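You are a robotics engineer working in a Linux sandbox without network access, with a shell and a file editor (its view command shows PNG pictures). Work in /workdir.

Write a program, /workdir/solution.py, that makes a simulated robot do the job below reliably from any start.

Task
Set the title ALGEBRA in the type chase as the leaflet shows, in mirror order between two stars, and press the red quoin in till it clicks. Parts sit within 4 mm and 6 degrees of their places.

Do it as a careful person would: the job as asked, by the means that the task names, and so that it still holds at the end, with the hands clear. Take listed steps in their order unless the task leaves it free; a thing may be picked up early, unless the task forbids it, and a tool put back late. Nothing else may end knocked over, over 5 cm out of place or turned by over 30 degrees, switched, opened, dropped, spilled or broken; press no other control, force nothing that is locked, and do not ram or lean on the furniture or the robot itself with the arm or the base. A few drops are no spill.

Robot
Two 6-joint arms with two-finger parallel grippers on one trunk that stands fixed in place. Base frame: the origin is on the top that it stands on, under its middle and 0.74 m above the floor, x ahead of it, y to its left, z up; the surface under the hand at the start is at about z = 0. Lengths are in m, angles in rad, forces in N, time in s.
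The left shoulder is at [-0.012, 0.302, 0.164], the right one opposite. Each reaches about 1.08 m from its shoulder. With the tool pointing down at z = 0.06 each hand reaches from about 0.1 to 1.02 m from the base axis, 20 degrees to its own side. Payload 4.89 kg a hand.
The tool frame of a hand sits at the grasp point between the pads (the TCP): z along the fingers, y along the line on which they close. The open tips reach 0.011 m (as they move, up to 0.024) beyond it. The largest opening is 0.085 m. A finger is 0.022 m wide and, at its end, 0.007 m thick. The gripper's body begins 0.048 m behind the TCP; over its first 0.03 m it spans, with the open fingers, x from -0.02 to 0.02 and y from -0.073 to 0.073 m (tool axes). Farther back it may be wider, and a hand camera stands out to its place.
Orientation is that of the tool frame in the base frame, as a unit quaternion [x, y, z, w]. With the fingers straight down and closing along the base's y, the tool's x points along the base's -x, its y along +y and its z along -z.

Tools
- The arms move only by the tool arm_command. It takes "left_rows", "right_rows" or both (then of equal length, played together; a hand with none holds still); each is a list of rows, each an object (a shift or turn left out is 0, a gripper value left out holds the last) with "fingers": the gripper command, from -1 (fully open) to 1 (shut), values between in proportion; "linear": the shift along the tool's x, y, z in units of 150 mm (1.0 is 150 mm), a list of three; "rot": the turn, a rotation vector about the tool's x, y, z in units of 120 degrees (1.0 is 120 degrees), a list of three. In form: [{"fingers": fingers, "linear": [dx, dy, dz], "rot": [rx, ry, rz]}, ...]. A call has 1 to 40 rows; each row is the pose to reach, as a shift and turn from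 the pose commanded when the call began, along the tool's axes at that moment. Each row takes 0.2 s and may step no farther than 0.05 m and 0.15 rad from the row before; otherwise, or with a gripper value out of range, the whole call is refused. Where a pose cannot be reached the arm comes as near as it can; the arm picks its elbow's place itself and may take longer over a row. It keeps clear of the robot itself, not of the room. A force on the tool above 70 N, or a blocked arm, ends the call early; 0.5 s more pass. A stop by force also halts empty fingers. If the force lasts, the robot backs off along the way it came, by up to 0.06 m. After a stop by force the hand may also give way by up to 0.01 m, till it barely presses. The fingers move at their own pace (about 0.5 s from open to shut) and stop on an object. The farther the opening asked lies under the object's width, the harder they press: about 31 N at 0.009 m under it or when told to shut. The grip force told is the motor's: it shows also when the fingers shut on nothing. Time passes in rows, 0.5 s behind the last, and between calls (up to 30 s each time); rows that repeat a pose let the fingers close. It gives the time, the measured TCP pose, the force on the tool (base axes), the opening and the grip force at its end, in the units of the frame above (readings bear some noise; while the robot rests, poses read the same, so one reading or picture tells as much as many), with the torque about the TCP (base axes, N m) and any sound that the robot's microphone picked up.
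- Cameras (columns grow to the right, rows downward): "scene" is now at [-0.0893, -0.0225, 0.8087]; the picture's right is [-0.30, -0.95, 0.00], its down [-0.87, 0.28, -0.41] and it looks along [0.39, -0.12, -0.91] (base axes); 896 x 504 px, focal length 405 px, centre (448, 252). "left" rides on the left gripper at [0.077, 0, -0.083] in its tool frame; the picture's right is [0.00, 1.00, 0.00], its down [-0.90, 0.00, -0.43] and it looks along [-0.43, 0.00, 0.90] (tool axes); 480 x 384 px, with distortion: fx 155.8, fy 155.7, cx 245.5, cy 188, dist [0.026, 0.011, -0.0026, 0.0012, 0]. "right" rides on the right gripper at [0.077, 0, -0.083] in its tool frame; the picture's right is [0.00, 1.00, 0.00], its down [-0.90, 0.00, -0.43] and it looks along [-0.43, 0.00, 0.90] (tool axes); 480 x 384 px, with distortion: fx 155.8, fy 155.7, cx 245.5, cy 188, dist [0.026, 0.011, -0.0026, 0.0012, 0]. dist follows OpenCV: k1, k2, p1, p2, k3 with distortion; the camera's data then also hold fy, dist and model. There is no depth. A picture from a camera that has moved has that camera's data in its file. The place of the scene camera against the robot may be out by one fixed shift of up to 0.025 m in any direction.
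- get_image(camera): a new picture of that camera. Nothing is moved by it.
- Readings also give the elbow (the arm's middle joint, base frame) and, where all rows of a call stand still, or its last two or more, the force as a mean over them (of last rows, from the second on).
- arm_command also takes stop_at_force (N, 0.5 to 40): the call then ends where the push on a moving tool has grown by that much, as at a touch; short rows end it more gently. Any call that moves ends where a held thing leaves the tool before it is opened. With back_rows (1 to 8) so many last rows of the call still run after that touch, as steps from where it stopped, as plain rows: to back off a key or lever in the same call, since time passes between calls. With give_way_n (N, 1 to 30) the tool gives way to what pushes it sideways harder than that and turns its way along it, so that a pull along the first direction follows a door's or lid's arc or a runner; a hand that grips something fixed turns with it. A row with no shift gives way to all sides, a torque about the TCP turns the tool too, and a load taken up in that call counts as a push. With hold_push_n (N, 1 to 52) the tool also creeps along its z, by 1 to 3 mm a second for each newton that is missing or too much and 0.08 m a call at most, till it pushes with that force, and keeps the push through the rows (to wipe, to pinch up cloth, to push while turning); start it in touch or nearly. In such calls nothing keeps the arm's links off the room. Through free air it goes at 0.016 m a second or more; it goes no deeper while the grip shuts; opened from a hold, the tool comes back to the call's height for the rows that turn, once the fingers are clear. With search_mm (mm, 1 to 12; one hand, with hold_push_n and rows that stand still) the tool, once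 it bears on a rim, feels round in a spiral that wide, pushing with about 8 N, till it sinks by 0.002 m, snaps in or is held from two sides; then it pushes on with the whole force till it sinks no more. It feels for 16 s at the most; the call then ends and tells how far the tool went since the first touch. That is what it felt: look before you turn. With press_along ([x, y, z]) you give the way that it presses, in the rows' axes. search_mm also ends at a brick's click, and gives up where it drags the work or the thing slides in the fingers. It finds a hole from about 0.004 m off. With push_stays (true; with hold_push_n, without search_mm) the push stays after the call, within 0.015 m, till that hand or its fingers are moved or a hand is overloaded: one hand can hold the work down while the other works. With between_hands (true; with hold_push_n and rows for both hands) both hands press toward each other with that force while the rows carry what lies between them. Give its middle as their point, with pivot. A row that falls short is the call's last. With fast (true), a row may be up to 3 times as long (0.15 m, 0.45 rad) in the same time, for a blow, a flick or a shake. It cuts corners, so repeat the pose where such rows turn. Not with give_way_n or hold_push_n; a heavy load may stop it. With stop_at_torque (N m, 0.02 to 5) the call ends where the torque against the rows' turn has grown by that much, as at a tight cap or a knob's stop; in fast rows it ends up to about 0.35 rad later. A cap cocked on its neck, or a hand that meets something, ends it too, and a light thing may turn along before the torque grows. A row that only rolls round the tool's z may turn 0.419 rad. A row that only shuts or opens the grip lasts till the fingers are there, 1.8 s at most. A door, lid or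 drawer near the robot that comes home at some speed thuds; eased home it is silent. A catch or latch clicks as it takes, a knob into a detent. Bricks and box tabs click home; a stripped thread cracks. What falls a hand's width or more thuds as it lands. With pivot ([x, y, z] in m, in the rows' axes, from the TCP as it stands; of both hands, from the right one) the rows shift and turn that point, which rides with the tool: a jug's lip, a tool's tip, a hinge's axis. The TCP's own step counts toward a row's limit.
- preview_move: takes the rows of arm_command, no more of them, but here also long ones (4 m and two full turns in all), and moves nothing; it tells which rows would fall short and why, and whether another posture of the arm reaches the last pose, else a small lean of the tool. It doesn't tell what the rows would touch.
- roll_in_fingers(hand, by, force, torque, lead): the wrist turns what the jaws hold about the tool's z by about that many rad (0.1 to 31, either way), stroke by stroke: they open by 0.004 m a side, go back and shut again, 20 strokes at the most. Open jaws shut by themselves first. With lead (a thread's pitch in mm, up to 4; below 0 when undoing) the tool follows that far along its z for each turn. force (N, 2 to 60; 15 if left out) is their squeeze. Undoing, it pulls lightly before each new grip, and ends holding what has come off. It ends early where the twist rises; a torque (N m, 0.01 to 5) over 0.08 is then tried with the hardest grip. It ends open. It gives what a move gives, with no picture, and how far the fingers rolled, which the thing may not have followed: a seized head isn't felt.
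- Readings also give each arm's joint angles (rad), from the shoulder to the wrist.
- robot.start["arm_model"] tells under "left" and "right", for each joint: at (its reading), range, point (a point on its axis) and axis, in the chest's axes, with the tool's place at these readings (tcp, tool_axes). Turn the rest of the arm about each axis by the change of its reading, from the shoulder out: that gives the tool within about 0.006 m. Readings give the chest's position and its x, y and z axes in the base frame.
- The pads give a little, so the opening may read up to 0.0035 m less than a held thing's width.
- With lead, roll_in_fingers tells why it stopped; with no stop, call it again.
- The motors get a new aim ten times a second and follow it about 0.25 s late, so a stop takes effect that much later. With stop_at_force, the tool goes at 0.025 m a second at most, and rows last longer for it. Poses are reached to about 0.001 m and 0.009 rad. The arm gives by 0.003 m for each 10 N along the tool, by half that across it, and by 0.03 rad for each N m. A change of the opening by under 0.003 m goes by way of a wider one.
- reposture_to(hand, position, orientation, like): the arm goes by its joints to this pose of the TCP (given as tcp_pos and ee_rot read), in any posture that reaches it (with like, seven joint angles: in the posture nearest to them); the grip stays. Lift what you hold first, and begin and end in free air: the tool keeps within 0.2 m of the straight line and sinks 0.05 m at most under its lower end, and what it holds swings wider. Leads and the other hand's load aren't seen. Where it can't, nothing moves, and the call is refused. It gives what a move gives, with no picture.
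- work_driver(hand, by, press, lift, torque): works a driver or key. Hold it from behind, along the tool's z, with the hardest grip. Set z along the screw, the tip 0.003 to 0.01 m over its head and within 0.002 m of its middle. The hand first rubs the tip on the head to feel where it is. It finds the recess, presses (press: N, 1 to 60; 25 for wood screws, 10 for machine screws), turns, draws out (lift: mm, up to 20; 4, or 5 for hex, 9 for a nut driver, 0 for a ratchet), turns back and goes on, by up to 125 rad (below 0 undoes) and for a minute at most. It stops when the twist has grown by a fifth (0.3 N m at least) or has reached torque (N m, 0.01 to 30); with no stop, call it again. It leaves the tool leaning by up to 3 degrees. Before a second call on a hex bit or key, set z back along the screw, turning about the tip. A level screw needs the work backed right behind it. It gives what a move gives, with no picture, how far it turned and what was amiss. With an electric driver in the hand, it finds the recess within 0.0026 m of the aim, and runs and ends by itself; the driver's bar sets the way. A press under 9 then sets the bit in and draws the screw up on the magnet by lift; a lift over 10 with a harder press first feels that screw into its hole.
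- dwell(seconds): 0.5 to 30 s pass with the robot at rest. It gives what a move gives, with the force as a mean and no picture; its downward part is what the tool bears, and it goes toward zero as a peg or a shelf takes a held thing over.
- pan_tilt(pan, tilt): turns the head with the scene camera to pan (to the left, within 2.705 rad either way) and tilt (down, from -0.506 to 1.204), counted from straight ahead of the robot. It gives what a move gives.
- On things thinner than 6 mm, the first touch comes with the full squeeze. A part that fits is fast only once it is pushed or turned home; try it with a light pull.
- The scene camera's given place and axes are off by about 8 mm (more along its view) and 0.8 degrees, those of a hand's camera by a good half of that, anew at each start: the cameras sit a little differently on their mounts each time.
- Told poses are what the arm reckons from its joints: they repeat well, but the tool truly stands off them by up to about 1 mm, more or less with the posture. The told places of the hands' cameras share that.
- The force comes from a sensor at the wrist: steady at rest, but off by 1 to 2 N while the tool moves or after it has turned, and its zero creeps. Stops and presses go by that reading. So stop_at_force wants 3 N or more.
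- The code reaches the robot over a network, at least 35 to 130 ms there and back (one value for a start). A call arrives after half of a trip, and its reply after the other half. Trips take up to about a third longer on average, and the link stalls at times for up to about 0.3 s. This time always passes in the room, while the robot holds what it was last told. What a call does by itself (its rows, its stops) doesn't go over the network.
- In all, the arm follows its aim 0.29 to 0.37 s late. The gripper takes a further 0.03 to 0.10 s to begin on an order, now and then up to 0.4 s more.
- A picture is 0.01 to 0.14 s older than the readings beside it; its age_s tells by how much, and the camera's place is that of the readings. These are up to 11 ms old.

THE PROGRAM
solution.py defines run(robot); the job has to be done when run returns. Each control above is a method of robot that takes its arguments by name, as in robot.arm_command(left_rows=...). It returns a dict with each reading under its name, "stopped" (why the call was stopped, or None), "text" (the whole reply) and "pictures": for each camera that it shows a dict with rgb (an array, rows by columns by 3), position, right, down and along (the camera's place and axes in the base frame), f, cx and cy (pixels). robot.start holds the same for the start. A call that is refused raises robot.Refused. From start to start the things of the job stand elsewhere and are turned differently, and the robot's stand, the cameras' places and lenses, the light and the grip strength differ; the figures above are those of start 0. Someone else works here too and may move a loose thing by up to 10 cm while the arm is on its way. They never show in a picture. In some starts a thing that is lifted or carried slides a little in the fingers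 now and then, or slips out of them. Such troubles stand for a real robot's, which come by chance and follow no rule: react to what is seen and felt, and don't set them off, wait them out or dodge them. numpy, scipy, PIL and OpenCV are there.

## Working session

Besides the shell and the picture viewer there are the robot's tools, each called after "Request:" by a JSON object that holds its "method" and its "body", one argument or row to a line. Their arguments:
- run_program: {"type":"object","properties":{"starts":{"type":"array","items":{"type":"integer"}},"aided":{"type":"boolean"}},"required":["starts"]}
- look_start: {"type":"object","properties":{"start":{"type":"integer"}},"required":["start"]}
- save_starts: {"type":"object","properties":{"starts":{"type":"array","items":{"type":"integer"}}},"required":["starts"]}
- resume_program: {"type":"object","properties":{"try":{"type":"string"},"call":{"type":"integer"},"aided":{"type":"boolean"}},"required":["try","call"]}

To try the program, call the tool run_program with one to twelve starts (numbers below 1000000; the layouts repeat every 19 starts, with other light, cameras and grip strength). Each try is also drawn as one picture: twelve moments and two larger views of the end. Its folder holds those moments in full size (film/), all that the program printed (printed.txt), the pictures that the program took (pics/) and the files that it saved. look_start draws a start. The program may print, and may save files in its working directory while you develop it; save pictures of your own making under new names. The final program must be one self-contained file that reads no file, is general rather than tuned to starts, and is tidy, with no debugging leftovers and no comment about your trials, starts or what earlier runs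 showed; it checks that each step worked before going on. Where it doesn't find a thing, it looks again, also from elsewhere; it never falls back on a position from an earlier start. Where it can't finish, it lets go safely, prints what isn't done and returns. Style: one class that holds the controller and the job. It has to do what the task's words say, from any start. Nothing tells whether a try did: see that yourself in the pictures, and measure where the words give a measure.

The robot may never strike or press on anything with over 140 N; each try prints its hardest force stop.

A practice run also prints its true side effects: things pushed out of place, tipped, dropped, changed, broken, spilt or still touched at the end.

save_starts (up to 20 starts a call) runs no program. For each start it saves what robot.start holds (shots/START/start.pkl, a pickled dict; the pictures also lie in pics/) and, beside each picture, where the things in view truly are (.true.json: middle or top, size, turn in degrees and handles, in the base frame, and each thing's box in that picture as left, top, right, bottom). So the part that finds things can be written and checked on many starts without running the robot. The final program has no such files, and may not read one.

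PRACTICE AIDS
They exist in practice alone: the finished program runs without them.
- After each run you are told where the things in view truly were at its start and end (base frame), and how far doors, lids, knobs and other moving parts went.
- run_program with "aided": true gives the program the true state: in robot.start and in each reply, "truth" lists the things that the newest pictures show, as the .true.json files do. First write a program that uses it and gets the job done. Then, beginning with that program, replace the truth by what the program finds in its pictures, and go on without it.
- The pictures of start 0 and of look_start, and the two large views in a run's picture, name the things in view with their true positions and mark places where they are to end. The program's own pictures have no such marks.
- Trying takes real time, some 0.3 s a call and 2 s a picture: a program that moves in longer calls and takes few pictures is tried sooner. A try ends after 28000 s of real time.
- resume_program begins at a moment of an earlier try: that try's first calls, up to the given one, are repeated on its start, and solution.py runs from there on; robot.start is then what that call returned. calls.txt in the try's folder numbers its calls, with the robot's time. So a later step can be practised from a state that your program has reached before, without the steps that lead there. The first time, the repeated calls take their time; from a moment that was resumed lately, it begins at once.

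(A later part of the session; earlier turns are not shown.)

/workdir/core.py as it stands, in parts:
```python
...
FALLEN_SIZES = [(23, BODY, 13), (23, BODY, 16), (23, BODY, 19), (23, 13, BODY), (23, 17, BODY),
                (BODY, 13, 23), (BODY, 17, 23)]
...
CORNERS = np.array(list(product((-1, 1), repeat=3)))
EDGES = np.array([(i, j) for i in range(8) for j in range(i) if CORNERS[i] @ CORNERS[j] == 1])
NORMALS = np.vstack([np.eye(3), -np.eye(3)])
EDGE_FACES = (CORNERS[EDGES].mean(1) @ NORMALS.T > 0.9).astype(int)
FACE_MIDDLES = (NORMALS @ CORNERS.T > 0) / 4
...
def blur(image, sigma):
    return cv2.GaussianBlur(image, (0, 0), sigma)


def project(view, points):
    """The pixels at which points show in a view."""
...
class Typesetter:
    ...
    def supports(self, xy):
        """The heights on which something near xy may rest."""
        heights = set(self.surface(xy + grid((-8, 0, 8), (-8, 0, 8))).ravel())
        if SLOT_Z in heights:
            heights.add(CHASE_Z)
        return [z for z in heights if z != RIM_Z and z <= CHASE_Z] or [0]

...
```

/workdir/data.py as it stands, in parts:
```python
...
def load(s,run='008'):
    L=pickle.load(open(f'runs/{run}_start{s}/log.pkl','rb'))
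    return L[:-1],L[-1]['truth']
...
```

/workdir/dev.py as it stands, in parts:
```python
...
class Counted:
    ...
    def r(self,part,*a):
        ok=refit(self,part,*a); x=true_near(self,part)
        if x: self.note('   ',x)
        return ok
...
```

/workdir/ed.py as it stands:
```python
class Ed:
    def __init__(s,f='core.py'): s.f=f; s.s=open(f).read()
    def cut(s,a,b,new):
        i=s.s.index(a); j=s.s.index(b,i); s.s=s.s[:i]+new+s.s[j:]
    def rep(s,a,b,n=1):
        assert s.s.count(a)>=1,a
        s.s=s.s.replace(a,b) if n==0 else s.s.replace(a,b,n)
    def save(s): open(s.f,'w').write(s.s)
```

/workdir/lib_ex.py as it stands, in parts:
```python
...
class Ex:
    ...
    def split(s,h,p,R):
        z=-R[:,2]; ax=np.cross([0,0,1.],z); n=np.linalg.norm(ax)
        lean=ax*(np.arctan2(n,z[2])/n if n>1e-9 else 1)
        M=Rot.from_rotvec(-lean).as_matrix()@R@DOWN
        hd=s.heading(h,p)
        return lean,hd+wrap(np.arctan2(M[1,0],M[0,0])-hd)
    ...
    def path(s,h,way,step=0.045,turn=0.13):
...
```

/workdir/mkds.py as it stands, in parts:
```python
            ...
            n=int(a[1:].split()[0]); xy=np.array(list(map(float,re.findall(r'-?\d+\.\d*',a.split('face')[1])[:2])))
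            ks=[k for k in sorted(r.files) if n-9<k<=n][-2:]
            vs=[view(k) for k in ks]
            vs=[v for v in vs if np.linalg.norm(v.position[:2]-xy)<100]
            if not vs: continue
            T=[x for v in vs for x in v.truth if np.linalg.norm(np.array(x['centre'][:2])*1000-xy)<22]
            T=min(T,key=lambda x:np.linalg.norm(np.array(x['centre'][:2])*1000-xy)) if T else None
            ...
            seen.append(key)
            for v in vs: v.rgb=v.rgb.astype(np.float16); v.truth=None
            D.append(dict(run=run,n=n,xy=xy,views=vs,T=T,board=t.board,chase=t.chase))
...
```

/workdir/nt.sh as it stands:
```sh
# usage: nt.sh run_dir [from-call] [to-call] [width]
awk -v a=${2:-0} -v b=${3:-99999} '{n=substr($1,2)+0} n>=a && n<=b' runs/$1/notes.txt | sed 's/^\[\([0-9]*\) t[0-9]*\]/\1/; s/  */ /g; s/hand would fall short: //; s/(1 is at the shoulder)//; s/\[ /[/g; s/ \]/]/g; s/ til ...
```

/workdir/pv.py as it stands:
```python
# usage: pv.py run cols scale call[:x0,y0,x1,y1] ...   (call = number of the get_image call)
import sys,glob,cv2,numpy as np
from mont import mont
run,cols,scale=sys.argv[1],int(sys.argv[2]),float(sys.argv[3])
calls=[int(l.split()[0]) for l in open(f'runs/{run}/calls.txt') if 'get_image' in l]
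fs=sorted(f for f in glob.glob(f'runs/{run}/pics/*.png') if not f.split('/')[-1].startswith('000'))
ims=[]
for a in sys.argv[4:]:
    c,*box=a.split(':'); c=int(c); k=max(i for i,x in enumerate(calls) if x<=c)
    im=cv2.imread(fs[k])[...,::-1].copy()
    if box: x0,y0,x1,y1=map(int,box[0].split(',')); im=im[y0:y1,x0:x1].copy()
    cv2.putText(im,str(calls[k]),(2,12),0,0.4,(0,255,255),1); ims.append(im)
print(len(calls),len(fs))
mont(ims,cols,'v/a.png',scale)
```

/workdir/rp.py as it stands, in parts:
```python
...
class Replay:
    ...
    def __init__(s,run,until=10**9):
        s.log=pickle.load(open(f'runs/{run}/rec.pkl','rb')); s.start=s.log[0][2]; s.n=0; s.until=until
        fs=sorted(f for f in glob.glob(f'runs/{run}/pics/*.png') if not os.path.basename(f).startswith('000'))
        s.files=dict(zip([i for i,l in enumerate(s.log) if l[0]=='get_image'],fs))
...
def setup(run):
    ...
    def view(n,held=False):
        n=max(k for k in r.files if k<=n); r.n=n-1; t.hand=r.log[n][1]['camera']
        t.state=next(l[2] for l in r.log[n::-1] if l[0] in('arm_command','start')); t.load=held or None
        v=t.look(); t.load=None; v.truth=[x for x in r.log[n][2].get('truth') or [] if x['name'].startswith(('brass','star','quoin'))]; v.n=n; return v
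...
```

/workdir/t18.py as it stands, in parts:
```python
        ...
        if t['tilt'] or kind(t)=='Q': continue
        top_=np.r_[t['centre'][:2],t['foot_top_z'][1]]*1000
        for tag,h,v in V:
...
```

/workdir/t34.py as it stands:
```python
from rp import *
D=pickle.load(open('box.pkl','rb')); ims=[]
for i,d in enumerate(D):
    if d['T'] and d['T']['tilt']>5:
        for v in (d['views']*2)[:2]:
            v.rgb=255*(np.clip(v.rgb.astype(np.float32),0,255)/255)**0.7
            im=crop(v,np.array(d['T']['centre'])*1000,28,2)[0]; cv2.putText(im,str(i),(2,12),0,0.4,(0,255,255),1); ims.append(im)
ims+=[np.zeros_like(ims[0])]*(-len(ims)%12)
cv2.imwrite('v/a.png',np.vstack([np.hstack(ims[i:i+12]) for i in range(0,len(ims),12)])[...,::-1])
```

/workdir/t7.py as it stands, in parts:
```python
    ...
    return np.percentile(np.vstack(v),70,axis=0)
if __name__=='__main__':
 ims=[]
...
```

View /workdir/v/a.png

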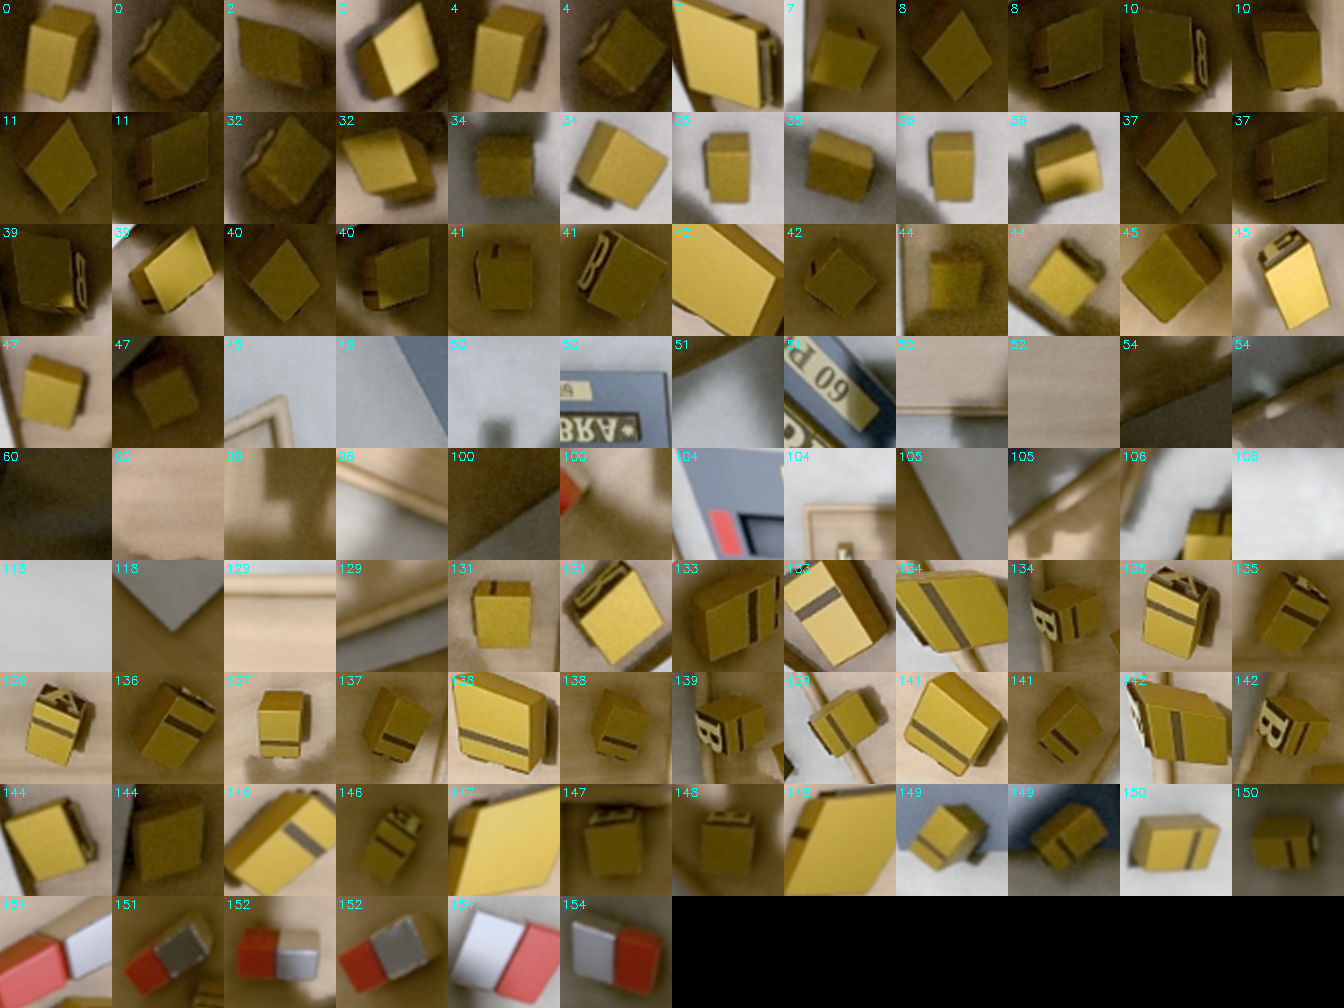

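```bash
cd /workdir && for s in 2 6 8 11; do ls runs/016_start$s/pics/*.png | wc -l; ls runs/016_start$s/pics | sed -n '7,9p;$p'; done; ls runs/016_start2/pics | tail -5; cat runs/016_start2/pics/$(ls runs/016_start2/pics | grep json | tail -1) | cut -c1-400; df -h . | tail -1
```

```text
424
008_scene.json
008_scene.png
012_left.json
997_right.png
297
008_scene.json
008_scene.png
012_left.json
996_left.png
227
009_scene.json
009_scene.png
013_left.json
819_left.png
198
009_scene.json
009_scene.png
013_left.json
862_right.png
990_left.png
993_left.json
993_left.png
997_right.json
997_right.png
{"position": [0.3399, -0.0475, 0.2827], "right": [-0.006, 1.0, 0.0017], "down": [0.9036, 0.0046, 0.4284], "along": [0.4284, 0.0041, -0.9036], "f": 155.8, "cx": 245.5, "cy": 188.0, "fy": 155.7, "dist": [0.026, 0.011, -0.0026, 0.0012, 0], "model": "radial", "age_s": 0.021}
/dev/vda        252G  3.3G   78G   4% /
```

```bash
cd /workdir && python3 - <<'E'
from ed import Ed
e=Ed('rp.py')
e.rep("fs=sorted(f for f in glob.glob(f'runs/{run}/pics/*.png') if not os.path.basename(f).startswith('000'))","fs=sorted((f for f in glob.glob(f'runs/{run}/pics/*.png') if not os.path.basename(f).startswith('000')),key=lambda f:int(os.path.basename(f).split('_')[0]))")
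e.save()
e=Ed('pv.py')
e.rep("fs=sorted(f for f in glob.glob(f'runs/{run}/pics/*.png') if not f.split('/')[-1].startswith('000'))","fs=sorted((f for f in glob.glob(f'runs/{run}/pics/*.png') if not f.split('/')[-1].startswith('000')),key=lambda f:int(f.split('/')[-1].split('_')[0]))")
e.save()
e=Ed('mkds.py')
e.rep("if n-9<k<=n][-2:]","if k<=n][-2:]")
e.rep("            vs=[view(k) for k in ks]\n","            ks=[k for k in ks if n-k<9 and r.log[k-2][0]=='preview_move' or r.log[k-3][0]=='preview_move']\n            vs=[view(k) for k in ks]\n")
e.rep("            if not vs: continue\n","            if len(vs)<2: continue\n")
e.rep("for v in vs: v.rgb=v.rgb.astype(np.float16); v.truth=None","for v in vs: v.rgb=v.rgb.astype(np.float16); v.truth=None")
e.save()
E
rm -f runs/016_start[26]/cal.pkl box.pkl; python3 mkds.py 013_start2 013_start3 013_start4 015_start2 015_start4 015_start5 015_start10 016_start2 016_start6 016_start8 016_start11; sed -i "s/if d\['T'\] and d\['T'\]\['tilt'\]>5:/if d['T'] and d['T']['tilt']>5 and d['run'] in ('016_start2','016_start6'):/; s/28,2)/32,2)/; s/12/10/g" t34.py; python3 t34.py
```

```text
Counter({None: 83, ('b', 90): 41, ('q', 0): 22, ('b', 60): 3, ('q', 90): 3, ('q', 180): 2, ('s', 90): 2})
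```

View /workdir/v/a.png

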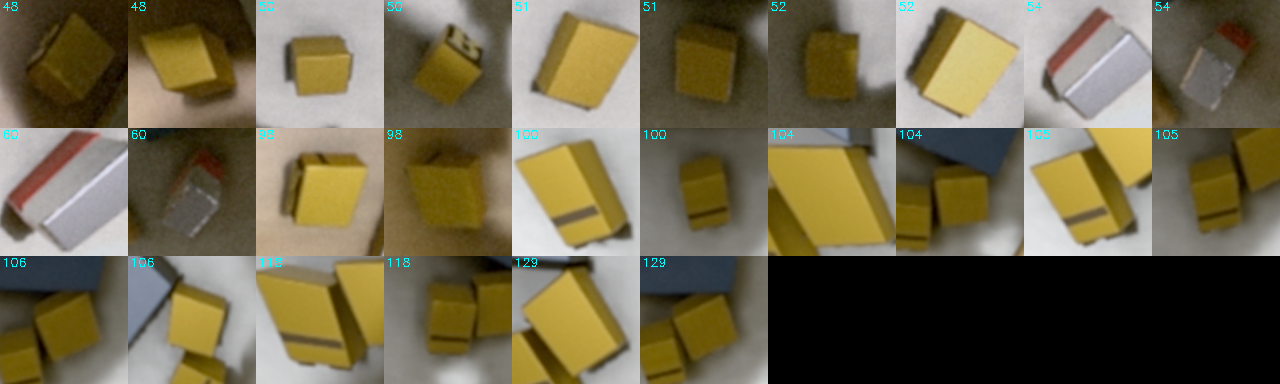

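```bash
cd /workdir && cat > t35.py <<'E'
from rp import *
import core,sys,time
from core import *
from multiprocessing import Pool
D=pickle.load(open('box.pkl','rb'))
t,r,view=setup('015_start4')
TOP=EDGE_FACES[:,2]==1
def bs(view,ims,boxes,W):
    cos, sin = np.cos(boxes[:, 2:3]), np.sin(boxes[:, 2:3])
    middle, half = np.c_[boxes[:, :2], boxes[:, 6] + boxes[:, 5] / 2], boxes[:, 3:6] / 2
    x, y, z = np.moveaxis(CORNERS * half[:, None], -1, 0)
    corners = project(view, middle[:, None] + np.stack([cos * x - sin * y, sin * x + cos * y, z], -1))
    x, y, z = np.hsplit(view.position - middle, 3)
    facing = np.c_[cos * x + sin * y, cos * y - sin * x, z] @ NORMALS.T > np.c_[half, half]
    seen = facing @ EDGE_FACES.T
    start, end = corners[:, EDGES[:, 0]], corners[:, EDGES[:, 1]]
    length = np.linalg.norm(end - start, axis=-1) + 1e-6
    inner=np.where(TOP[:,None],(FACE_MIDDLES@corners)[:,2:3],corners.mean(1,keepdims=True))
    out = (end - start)[..., ::-1] * [1, -1] / length[..., None]
    out *= np.sign((out * (start - inner)).sum(-1, keepdims=True))*W.get('px',1)
    on = start[:, :, None] + (end - start)[:, :, None] * np.linspace(0.1, 0.9, 5)[:, None]
    def samp(p):
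        n=len(p); return cv2.remap(ims,p.reshape(-1,600 if n%10==0 else 60,2).astype(np.float32),None,cv2.INTER_LINEAR,borderMode=cv2.BORDER_REPLICATE).reshape(n,12,5,3)
    s=np.tanh(samp(on-out[:,:,None])-samp(on+out[:,:,None])).mean(2)
    Y,L,H=np.moveaxis(s,-1,0); sil=seen==1
    gain=W['sil']*Y*sil+W['inn']*abs(Y)*(seen==2)+W['top']*Y*TOP+W['toph']*H*TOP+(W['lum']*abs(L)+W['hue']*abs(H))*(seen>0)
    norm=(length*sil).sum(1)
    return (length*gain).sum(1)/(norm.mean()**(1-W.get('n',0))*norm**W.get('n',0))
def fit(views,xy,shapes,reach,W):
    images=[]
    for v in views:
        r,g,b=np.moveaxis(blur(v.rgb.astype(np.float32),0.7),-1,0)
        images.append(np.dstack([(1.5*g-0.5*r-b)/(g+b+W.get('k',100))/W.get('sy',0.08),np.log(r+g+50)/W.get('sl',0.15),np.log((g+20)/(r+20))/W.get('sh',0.05)]))
    def scores(boxes): return np.mean([bs(v,im,boxes,W) for v,im in zip(views,images)],0)
    shifts = np.arange(-reach, reach + 0.1, 2.0)
    boxes = np.array([(xy[0] + x, xy[1] + y, turn * np.pi / 12, *shape) for x, y, turn, shape in product(shifts, shifts, range(12), shapes)])
    boxes=np.vstack([boxes,boxes[:-len(boxes)%10]])
    random = np.random.default_rng(0)
    for spread in (1, 0.5, 0.25, 0.12):
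        boxes = np.repeat(boxes[np.argsort(-scores(boxes))[:12]], 40, 0)
        boxes[1:, [0,1,2,6]] += random.normal(size=(len(boxes) - 1, 4)) * [1, 1, 0.12,W.get('z',0)] * spread
    f=scores(boxes); return f.max(),boxes[f.argmax()]
P=[d for d in D if d['T'] and d['T']['name'][0]!='q']; N=[d for d in D if not d['T']][::2]
def one(a):
    i,W=a; d=(P+N)[i]; t.board,t.chase=d['board'],d['chase']
    return fit(d['views'],d['xy'],[(*s,z) for s in FALLEN_SIZES for z in t.supports(d['xy'])],10,W)
def ev(W,pool,show=False):
    W={**dict(sil=0,inn=0,top=0,toph=0,lum=0,hue=0),**W}
    R=pool.map(one,[(i,W) for i in range(len(P+N))])
    E=np.array([[s,np.linalg.norm(b[:2]-np.array(d['T']['centre'][:2])*1000),b[5]+b[6]-1000*d['T']['foot_top_z'][1],d['T']['tilt']] for (s,b),d in zip(R,P)])
    n=np.sort([s for s,b in R[len(P):]])[::-1]; F=E[E[:,3]>80]; m=np.median(F[:,0])
    print({k:v for k,v in W.items() if v},'| med %.2f'%m,'pos',(np.sort(F[:,0])[:4]/m).round(2),'neg',(n[:3]/m).round(2),'xy',np.sort(F[:,1])[[len(F)//2,-3,-2,-1]].round(1),'z>2.5:',(abs(F[:,2])>2.5).sum(),'tilted',(E[E[:,3]<80,:3]/[m,1,1]).round(1).tolist(),flush=True)
    return E,R
if __name__=='__main__':
    with Pool(2) as pool:
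        for W in eval(sys.argv[1]): ev(W,pool)
E
export OMP_NUM_THREADS=1 OPENBLAS_NUM_THREADS=1; time python3 t35.py "[dict(sil=1,inn=.5),dict(sil=.5,top=.5),dict(sil=.5,top=.5,lum=.3),dict(sil=.5,toph=.5,lum=.3),dict(sil=.5,toph=.3,lum=.3,hue=.3),dict(sil=.5,lum=.5,hue=.3)]"
```

```text
{'sil': 1, 'inn': 0.5} | med 0.66 pos [0.53 0.61 0.63 0.63] neg [0.52 0.39 0.37] xy [1.3 2.6 2.6 2.6] z>2.5: 8 tilted [[0.7, 4.7, -7.9], [0.8, 3.6, -7.9], [0.7, 3.0, -7.9]]
{'sil': 0.5, 'top': 0.5} | med 0.52 pos [0.65 0.75 0.75 0.77] neg [0.47 0.37 0.36] xy [1.5 2.7 3.3 3.3] z>2.5: 9 tilted [[0.8, 4.8, -7.9], [0.8, 5.5, -7.9], [0.7, 4.3, -10.0]]
{'sil': 0.5, 'top': 0.5, 'lum': 0.3} | med 0.78 pos [0.65 0.73 0.79 0.8 ] neg [0.63 0.48 0.43] xy [1.5 2.2 2.3 3.3] z>2.5: 5 tilted [[0.7, 5.2, -7.9], [0.7, 5.3, -7.9], [0.7, 4.0, -10.0]]
{'sil': 0.5, 'toph': 0.5, 'lum': 0.3} | med 0.61 pos [0.45 0.5  0.61 0.63] neg [0.68 0.62 0.61] xy [1.9 4.5 4.5 4.9] z>2.5: 4 tilted [[0.7, 5.2, -7.9], [0.8, 5.7, -7.9], [0.8, 5.6, -6.0]]
{'sil': 0.5, 'toph': 0.3, 'lum': 0.3, 'hue': 0.3} | med 0.80 pos [0.74 0.77 0.78 0.79] neg [0.84 0.69 0.65] xy [1.5 2.8 2.9 3.2] z>2.5: 1 tilted [[0.7, 5.1, -7.9], [0.7, 5.2, -7.9], [0.7, 2.7, -7.9]]
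{'sil': 0.5, 'lum': 0.5, 'hue': 0.3} | med 0.98 pos [0.72 0.72 0.76 0.81] neg [0.94 0.68 0.61] xy [1.4 2.6 2.6 3.1] z>2.5: 2 tilted [[0.7, 4.9, -7.9], [0.7, 5.6, -7.9], [0.7, 2.9, -7.9]]
real	2m6.186s
user	3m32.947s
sys	0m16.512s
```

```bash
cd /workdir && export OMP_NUM_THREADS=1 OPENBLAS_NUM_THREADS=1; time python3 t35.py "[dict(sil=.4,top=.5,lum=.2,hue=.2),dict(sil=.4,top=.5,lum=.2,hue=.3),dict(sil=.4,top=.5,lum=.2,hue=.2,z=2),dict(sil=.4,top=.5,lum=.2,hue=.2,sy=.05),dict(sil=.4,top=.5,lum=.2,hue=.2,k=50),dict(sil=.4,top=.5,lum=.2,hue=.2,px=1.5),dict(sil=.4,top=.5,lum=.2,hue=.2,n=.5),dict(sil=.4,top=.5,hue=.3),dict(sil=.2,top=.5,lum=.2,hue=.2),dict(sil=.4,top=.5,lum=.2,hue=.2,sl=.08)]" | sed "s/'//g"
```

```text
{sil: 0.4, top: 0.5, lum: 0.2, hue: 0.2} | med 0.80 pos [0.67 0.72 0.79 0.8 ] neg [0.65 0.49 0.43] xy [1.5 2.2 2.3 3.1] z>2.5: 2 tilted [[0.7, 5.2, -7.9], [0.7, 5.4, -7.9], [0.7, 4.0, -10.0]]
{sil: 0.4, top: 0.5, lum: 0.2, hue: 0.3} | med 0.88 pos [0.66 0.71 0.79 0.83] neg [0.68 0.52 0.45] xy [1.4 2.  2.2 2.2] z>2.5: 1 tilted [[0.7, 4.9, -7.9], [0.7, 5.5, -7.9], [0.7, 4.0, -10.0]]
{sil: 0.4, top: 0.5, lum: 0.2, hue: 0.2, z: 2} | med 0.82 pos [0.71 0.73 0.83 0.87] neg [0.64 0.5  0.44] xy [1.5 1.9 1.9 2. ] z>2.5: 0 tilted [[0.8, 8.0, -2.8], [0.7, 7.7, -1.6], [0.7, 5.4, -7.2]]
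{sil: 0.4, top: 0.5, lum: 0.2, hue: 0.2, sy: 0.05} | med 0.91 pos [0.69 0.75 0.81 0.82] neg [0.65 0.49 0.45] xy [1.5 2.1 2.2 3.1] z>2.5: 2 tilted [[0.7, 5.3, -7.9], [0.7, 5.4, -7.9], [0.7, 4.0, -10.0]]
{sil: 0.4, top: 0.5, lum: 0.2, hue: 0.2, k: 50} | med 0.85 pos [0.73 0.74 0.8  0.83] neg [0.67 0.48 0.48] xy [1.4 2.2 2.2 3. ] z>2.5: 4 tilted [[0.7, 5.4, -7.9], [0.8, 5.4, -7.9], [0.7, 4.0, -10.0]]
{sil: 0.4, top: 0.5, lum: 0.2, hue: 0.2, px: 1.5} | med 0.92 pos [0.67 0.77 0.81 0.83] neg [0.66 0.51 0.47] xy [1.4 2.2 2.3 2.9] z>2.5: 1 tilted [[0.8, 5.2, -7.9], [0.8, 5.3, -7.9], [0.7, 4.2, -10.0]]
{sil: 0.4, top: 0.5, lum: 0.2, hue: 0.2, n: 0.5} | med 0.80 pos [0.67 0.73 0.79 0.81] neg [0.69 0.5  0.44] xy [1.5 2.1 2.2 2.3] z>2.5: 4 tilted [[0.7, 5.2, -7.9], [0.7, 5.4, -7.9], [0.7, 4.1, -10.0]]
{sil: 0.4, top: 0.5, hue: 0.3} | med 0.70 pos [0.67 0.76 0.79 0.79] neg [0.6  0.48 0.43] xy [1.5 2.2 2.4 2.9] z>2.5: 4 tilted [[0.8, 4.9, -7.9], [0.7, 5.4, -7.9], [0.7, 4.1, -10.0]]
{sil: 0.2, top: 0.5, lum: 0.2, hue: 0.2} | med 0.69 pos [0.71 0.72 0.83 0.84] neg [0.67 0.51 0.46] xy [1.5 2.2 2.2 3.1] z>2.5: 1 tilted [[0.8, 4.9, -7.9], [0.8, 5.5, -7.9], [0.7, 4.0, -10.0]]
{sil: 0.4, top: 0.5, lum: 0.2, hue: 0.2, sl: 0.08} | med 0.83 pos [0.68 0.73 0.79 0.81] neg [0.64 0.49 0.46] xy [1.4 2.1 2.2 3. ] z>2.5: 1 tilted [[0.7, 4.9, -7.9], [0.8, 5.4, -7.9], [0.7, 3.9, -10.0]]
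real	3m38.307s
user	6m6.180s
sys	0m25.860s
```

```bash
cd /workdir && sh nt.sh 016_start2 150 235 140 | grep -v sightings; grep -h STOPPED runs/016_start2/notes.txt | head -0; python3 - <<'E'
import pickle,numpy as np
log=pickle.load(open('/workdir/runs/016_start2/rec.pkl','rb'))
for i in (201,1067,1340,1451):
    for j in (i-2,i):
        n,k,o=log[j]
        if n!='arm_command': n,k,o=log[j-1]
        print(j,n,len(k.get('right_rows',[])),o.get('right_tcp_pos'),o.get('right_joint angles'))
    t=log[i][2]['text']; print('   ',t[t.find('out of reach'):][:330])
E
```

```text
151 nick 1 0.83 0.32
152 PICK right * [346.5 -65.93 8.5] (2.0, 0.0, 5.8, 7.0)
154 refit * 0.83 [-0.18 -0.44 -1.7] | true * off [-0.3 -0.6 0.5] yaw 1
157 gripped 21.20 21.10 [0.14 -0.84 0.]
160 refit * 0.76 [-0.08 1.59 0.18] | true * off [-0.2 -1.3 0.7] yaw 1
160 track right [-0.15 -0.15 -0.06] [-0.04 0.16 0.] 88 103
162 enter 0 0 [0.47 0.41] 19.90 [-0.3, -0.5, 0.6] [0.1, -0.08, -0.01]
163 slid [0.92 0.42] [0.7, -0.8, -0.4]
166 track right [0.3 0.11 -0.02] [-0.15 0.22 -0.] 98 121
166 refit * 0.80 [0.18 0.02 1.52] | true * off [-0.5 -0.3 0.5] yaw -2
166 sits * True [-0.02 0.18]
167 PICK right A [316.79 -3.18 5.72] (2.0, 0.0, 3.0, 7.0)
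169 refit A 0.76 [-0.77 1. -2.01] | true A off [-0. -0.8 0.5] yaw 1
172 gripped 21.20 21.10 [0.5 0.27 0.1]
175 refit A 0.63 [0.03 -0.25 -4.69] | true A off [0.3 -1. 0.1] yaw 5
175 track right [-0.19 0.17 0.06] [0.05 0.2 -0.26] 95 108
177 enter 0 0 [-0.31 0.48] 20.02 [-0.2, 0.3, 0.2] [-0.05, 0.0, 0.01]
178 slid [0.32 0.42] [-0.3, -0.1, -0.6]
181 track right [-0.06 -0.28 -0.15] [-0.15 0.29 0.09] 100 133
181 refit A 0.87 [0.22 0.3 -0.63] | true A off [-0.4 -1.3 0.5] yaw 1
181 sits A True [-0.3 0.22]
184 side 80.40 * 0.31 [-0.37 -3.85 -0.01]
187 side 260.40 R 0.91 [-0.96 -1.03 -0.]
187 refit R 0.51 [-0.07 -0.05 -4.44] | true R off [-0.2 -0.8 0.4] yaw 94 tilt 90
188 PICK right R [170.23 -395.15 4.47] (3.0, -0.6, 0.0, 7.0)
191 refit R 0.65 [-1.85 0.2 4.88] | true R off [1.6 -1. 0.4] yaw 89 tilt 90
191 refit R 0.55 [0. 0.04 -0.04] | true R off [-0.2 -0.9 0.4] yaw 94 tilt 90
194 gripped 23.00 23.00 [0.02 -0.19 0.19]
196 put down [357. -147. 12.] False
199 put at [0.7 -0.08 5.42]
201 STOPPED ow: [0.1191, -0.3861, 0.584] right hand out of reach, approached as far as the arm can: row 2 (row 2: the arm would meet the rob
207 face [357. -147.] L 0.44 [349.49 -152.79 35.] 22.93
207 boxes 0.36 [367.47 -146.74 3.56 34. 13.9 21.1 12.] 0.83 [357.49 -146.95 1.93 21.1 13. 23. 12.] | None true R off [-0.5 -0.1 -0.5] yaw 92
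210 side 110.52 R 0.86 [0.3 -1.71 0.03]
210 refit R 0.70 [0.17 0.02 4.02] | true R off [-0.7 -0.1 0.4] yaw 88 tilt 90
211 PICK right R [357.66 -146.92 2.] (2.0, -0.6, 2.5, 7.0)
213 refit R 0.63 [-0.1 0.28 -4.43] | true R off [-0.6 -0.4 0.4] yaw 93 tilt 90
213 refit R 0.66 [0.12 -0.24 -4.36] | true R off [-0.8 0.2 0.4] yaw 93 tilt 90
216 gripped 17.30 17.00 [0.45 0.1 0.59]
218 put down [367. -87. 12.] True
221 put at [0.61 0.35 0.45]
229 face [367. -87.] R 0.89 [367.64 -86.13 35.] 22.71 | R true R off [-0.6 -0.9 0.5] yaw -1
230 PICK right R [367.64 -86.13 0.4] (0.0, 0.0, 3.5, 7.0)
232 refit R 0.91 [0.32 0.34 -0.08] | true R off [-1. -1.2 0.5] yaw -1
235 gripped 21.20 21.10 [-0.29 0.15 -0.2]
199 arm_command 13 [0.3451, -0.1523, 0.048] [0.41, 0.22, 0.0, 2.779, 3.601, 1.58, 0.012]
201 arm_command 6 [0.3441, -0.1524, 0.057] [0.412, 0.161, 0.0, 2.775, 3.538, 1.581, 0.014]
    out of reach, approached as far as the arm can: row 2 (row 2: the arm would meet the robot's body; short by 0.011 m and 0.0 rad)
right joints allow a turn about the tool's z of: [2.967, -2.967]
chest position: [0.0, -0.0001, 0.1641]
chest axes: [[1.0, 0.0, 0.0], [0.0, 1.0, 0.0], [0.0, 0.0, 1.0]]
head pan, tilt: [0.0, 1.148]
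1065 preview_move 2 None None
1067 arm_command 23 [0.0612, -0.056, 0.0935] [1.216, 0.031, 0.0, 2.18, 1.873, 1.607, 1.105]
    out of reach, approached as far as the arm can: row 11 (row 11: the arm would meet the robot's body; short by 0.001 m and 0.087 rad)
right joints allow a turn about the tool's z of: [0.0, -4.014]
chest position: [0.0, -0.0001, 0.1641]
chest axes: [[1.0, 0.0, 0.0], [0.0, 1.0, 0.0], [0.0, 0.0, 1.0]]
head pan, tilt: [0.0, 1.148]
1338 arm_command 18 [0.0768, -0.226, 0.1077] [1.597, -0.532, 0.0, 2.747, 2.192, 2.272, 0.031]
1340 arm_command 40 [0.2058, -0.5213, 0.1632] [-1.035, -1.274, 0.0, 2.704, 1.81, 1.824, -1.154]
    out of reach, approached as far as the arm can: row 20 (row 20: the arm would meet the robot's body; short by 0.009 m and 0.017 rad)
right joints allow a turn about the tool's z of: [0.175, -1.92]
chest position: [0.0001, -0.0001, 0.1641]
chest axes: [[1.0, 0.0, 0.0], [0.0, 1.0, 0.0], [0.0, 0.0, 1.0]]
head pan, tilt: [0.0, 1.148
1449 preview_move 1 None None
1451 arm_command 23 [0.053, -0.0719, 0.0929] [1.227, -0.005, 0.0, 2.218, 1.873, 1.611, 1.285]
    out of reach, approached as far as the arm can: row 13 (row 13: the arm would meet the robot's body; short by 0.001 m and 0.14 rad)
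right joints allow a turn about the tool's z of: [0.0, -0.698]
chest position: [0.0, -0.0001, 0.1641]
chest axes: [[1.0, 0.0, 0.0], [0.0, 1.0, 0.0], [0.0, 0.0, 1.0]]
head pan, tilt: [0.0, 1.148]
```

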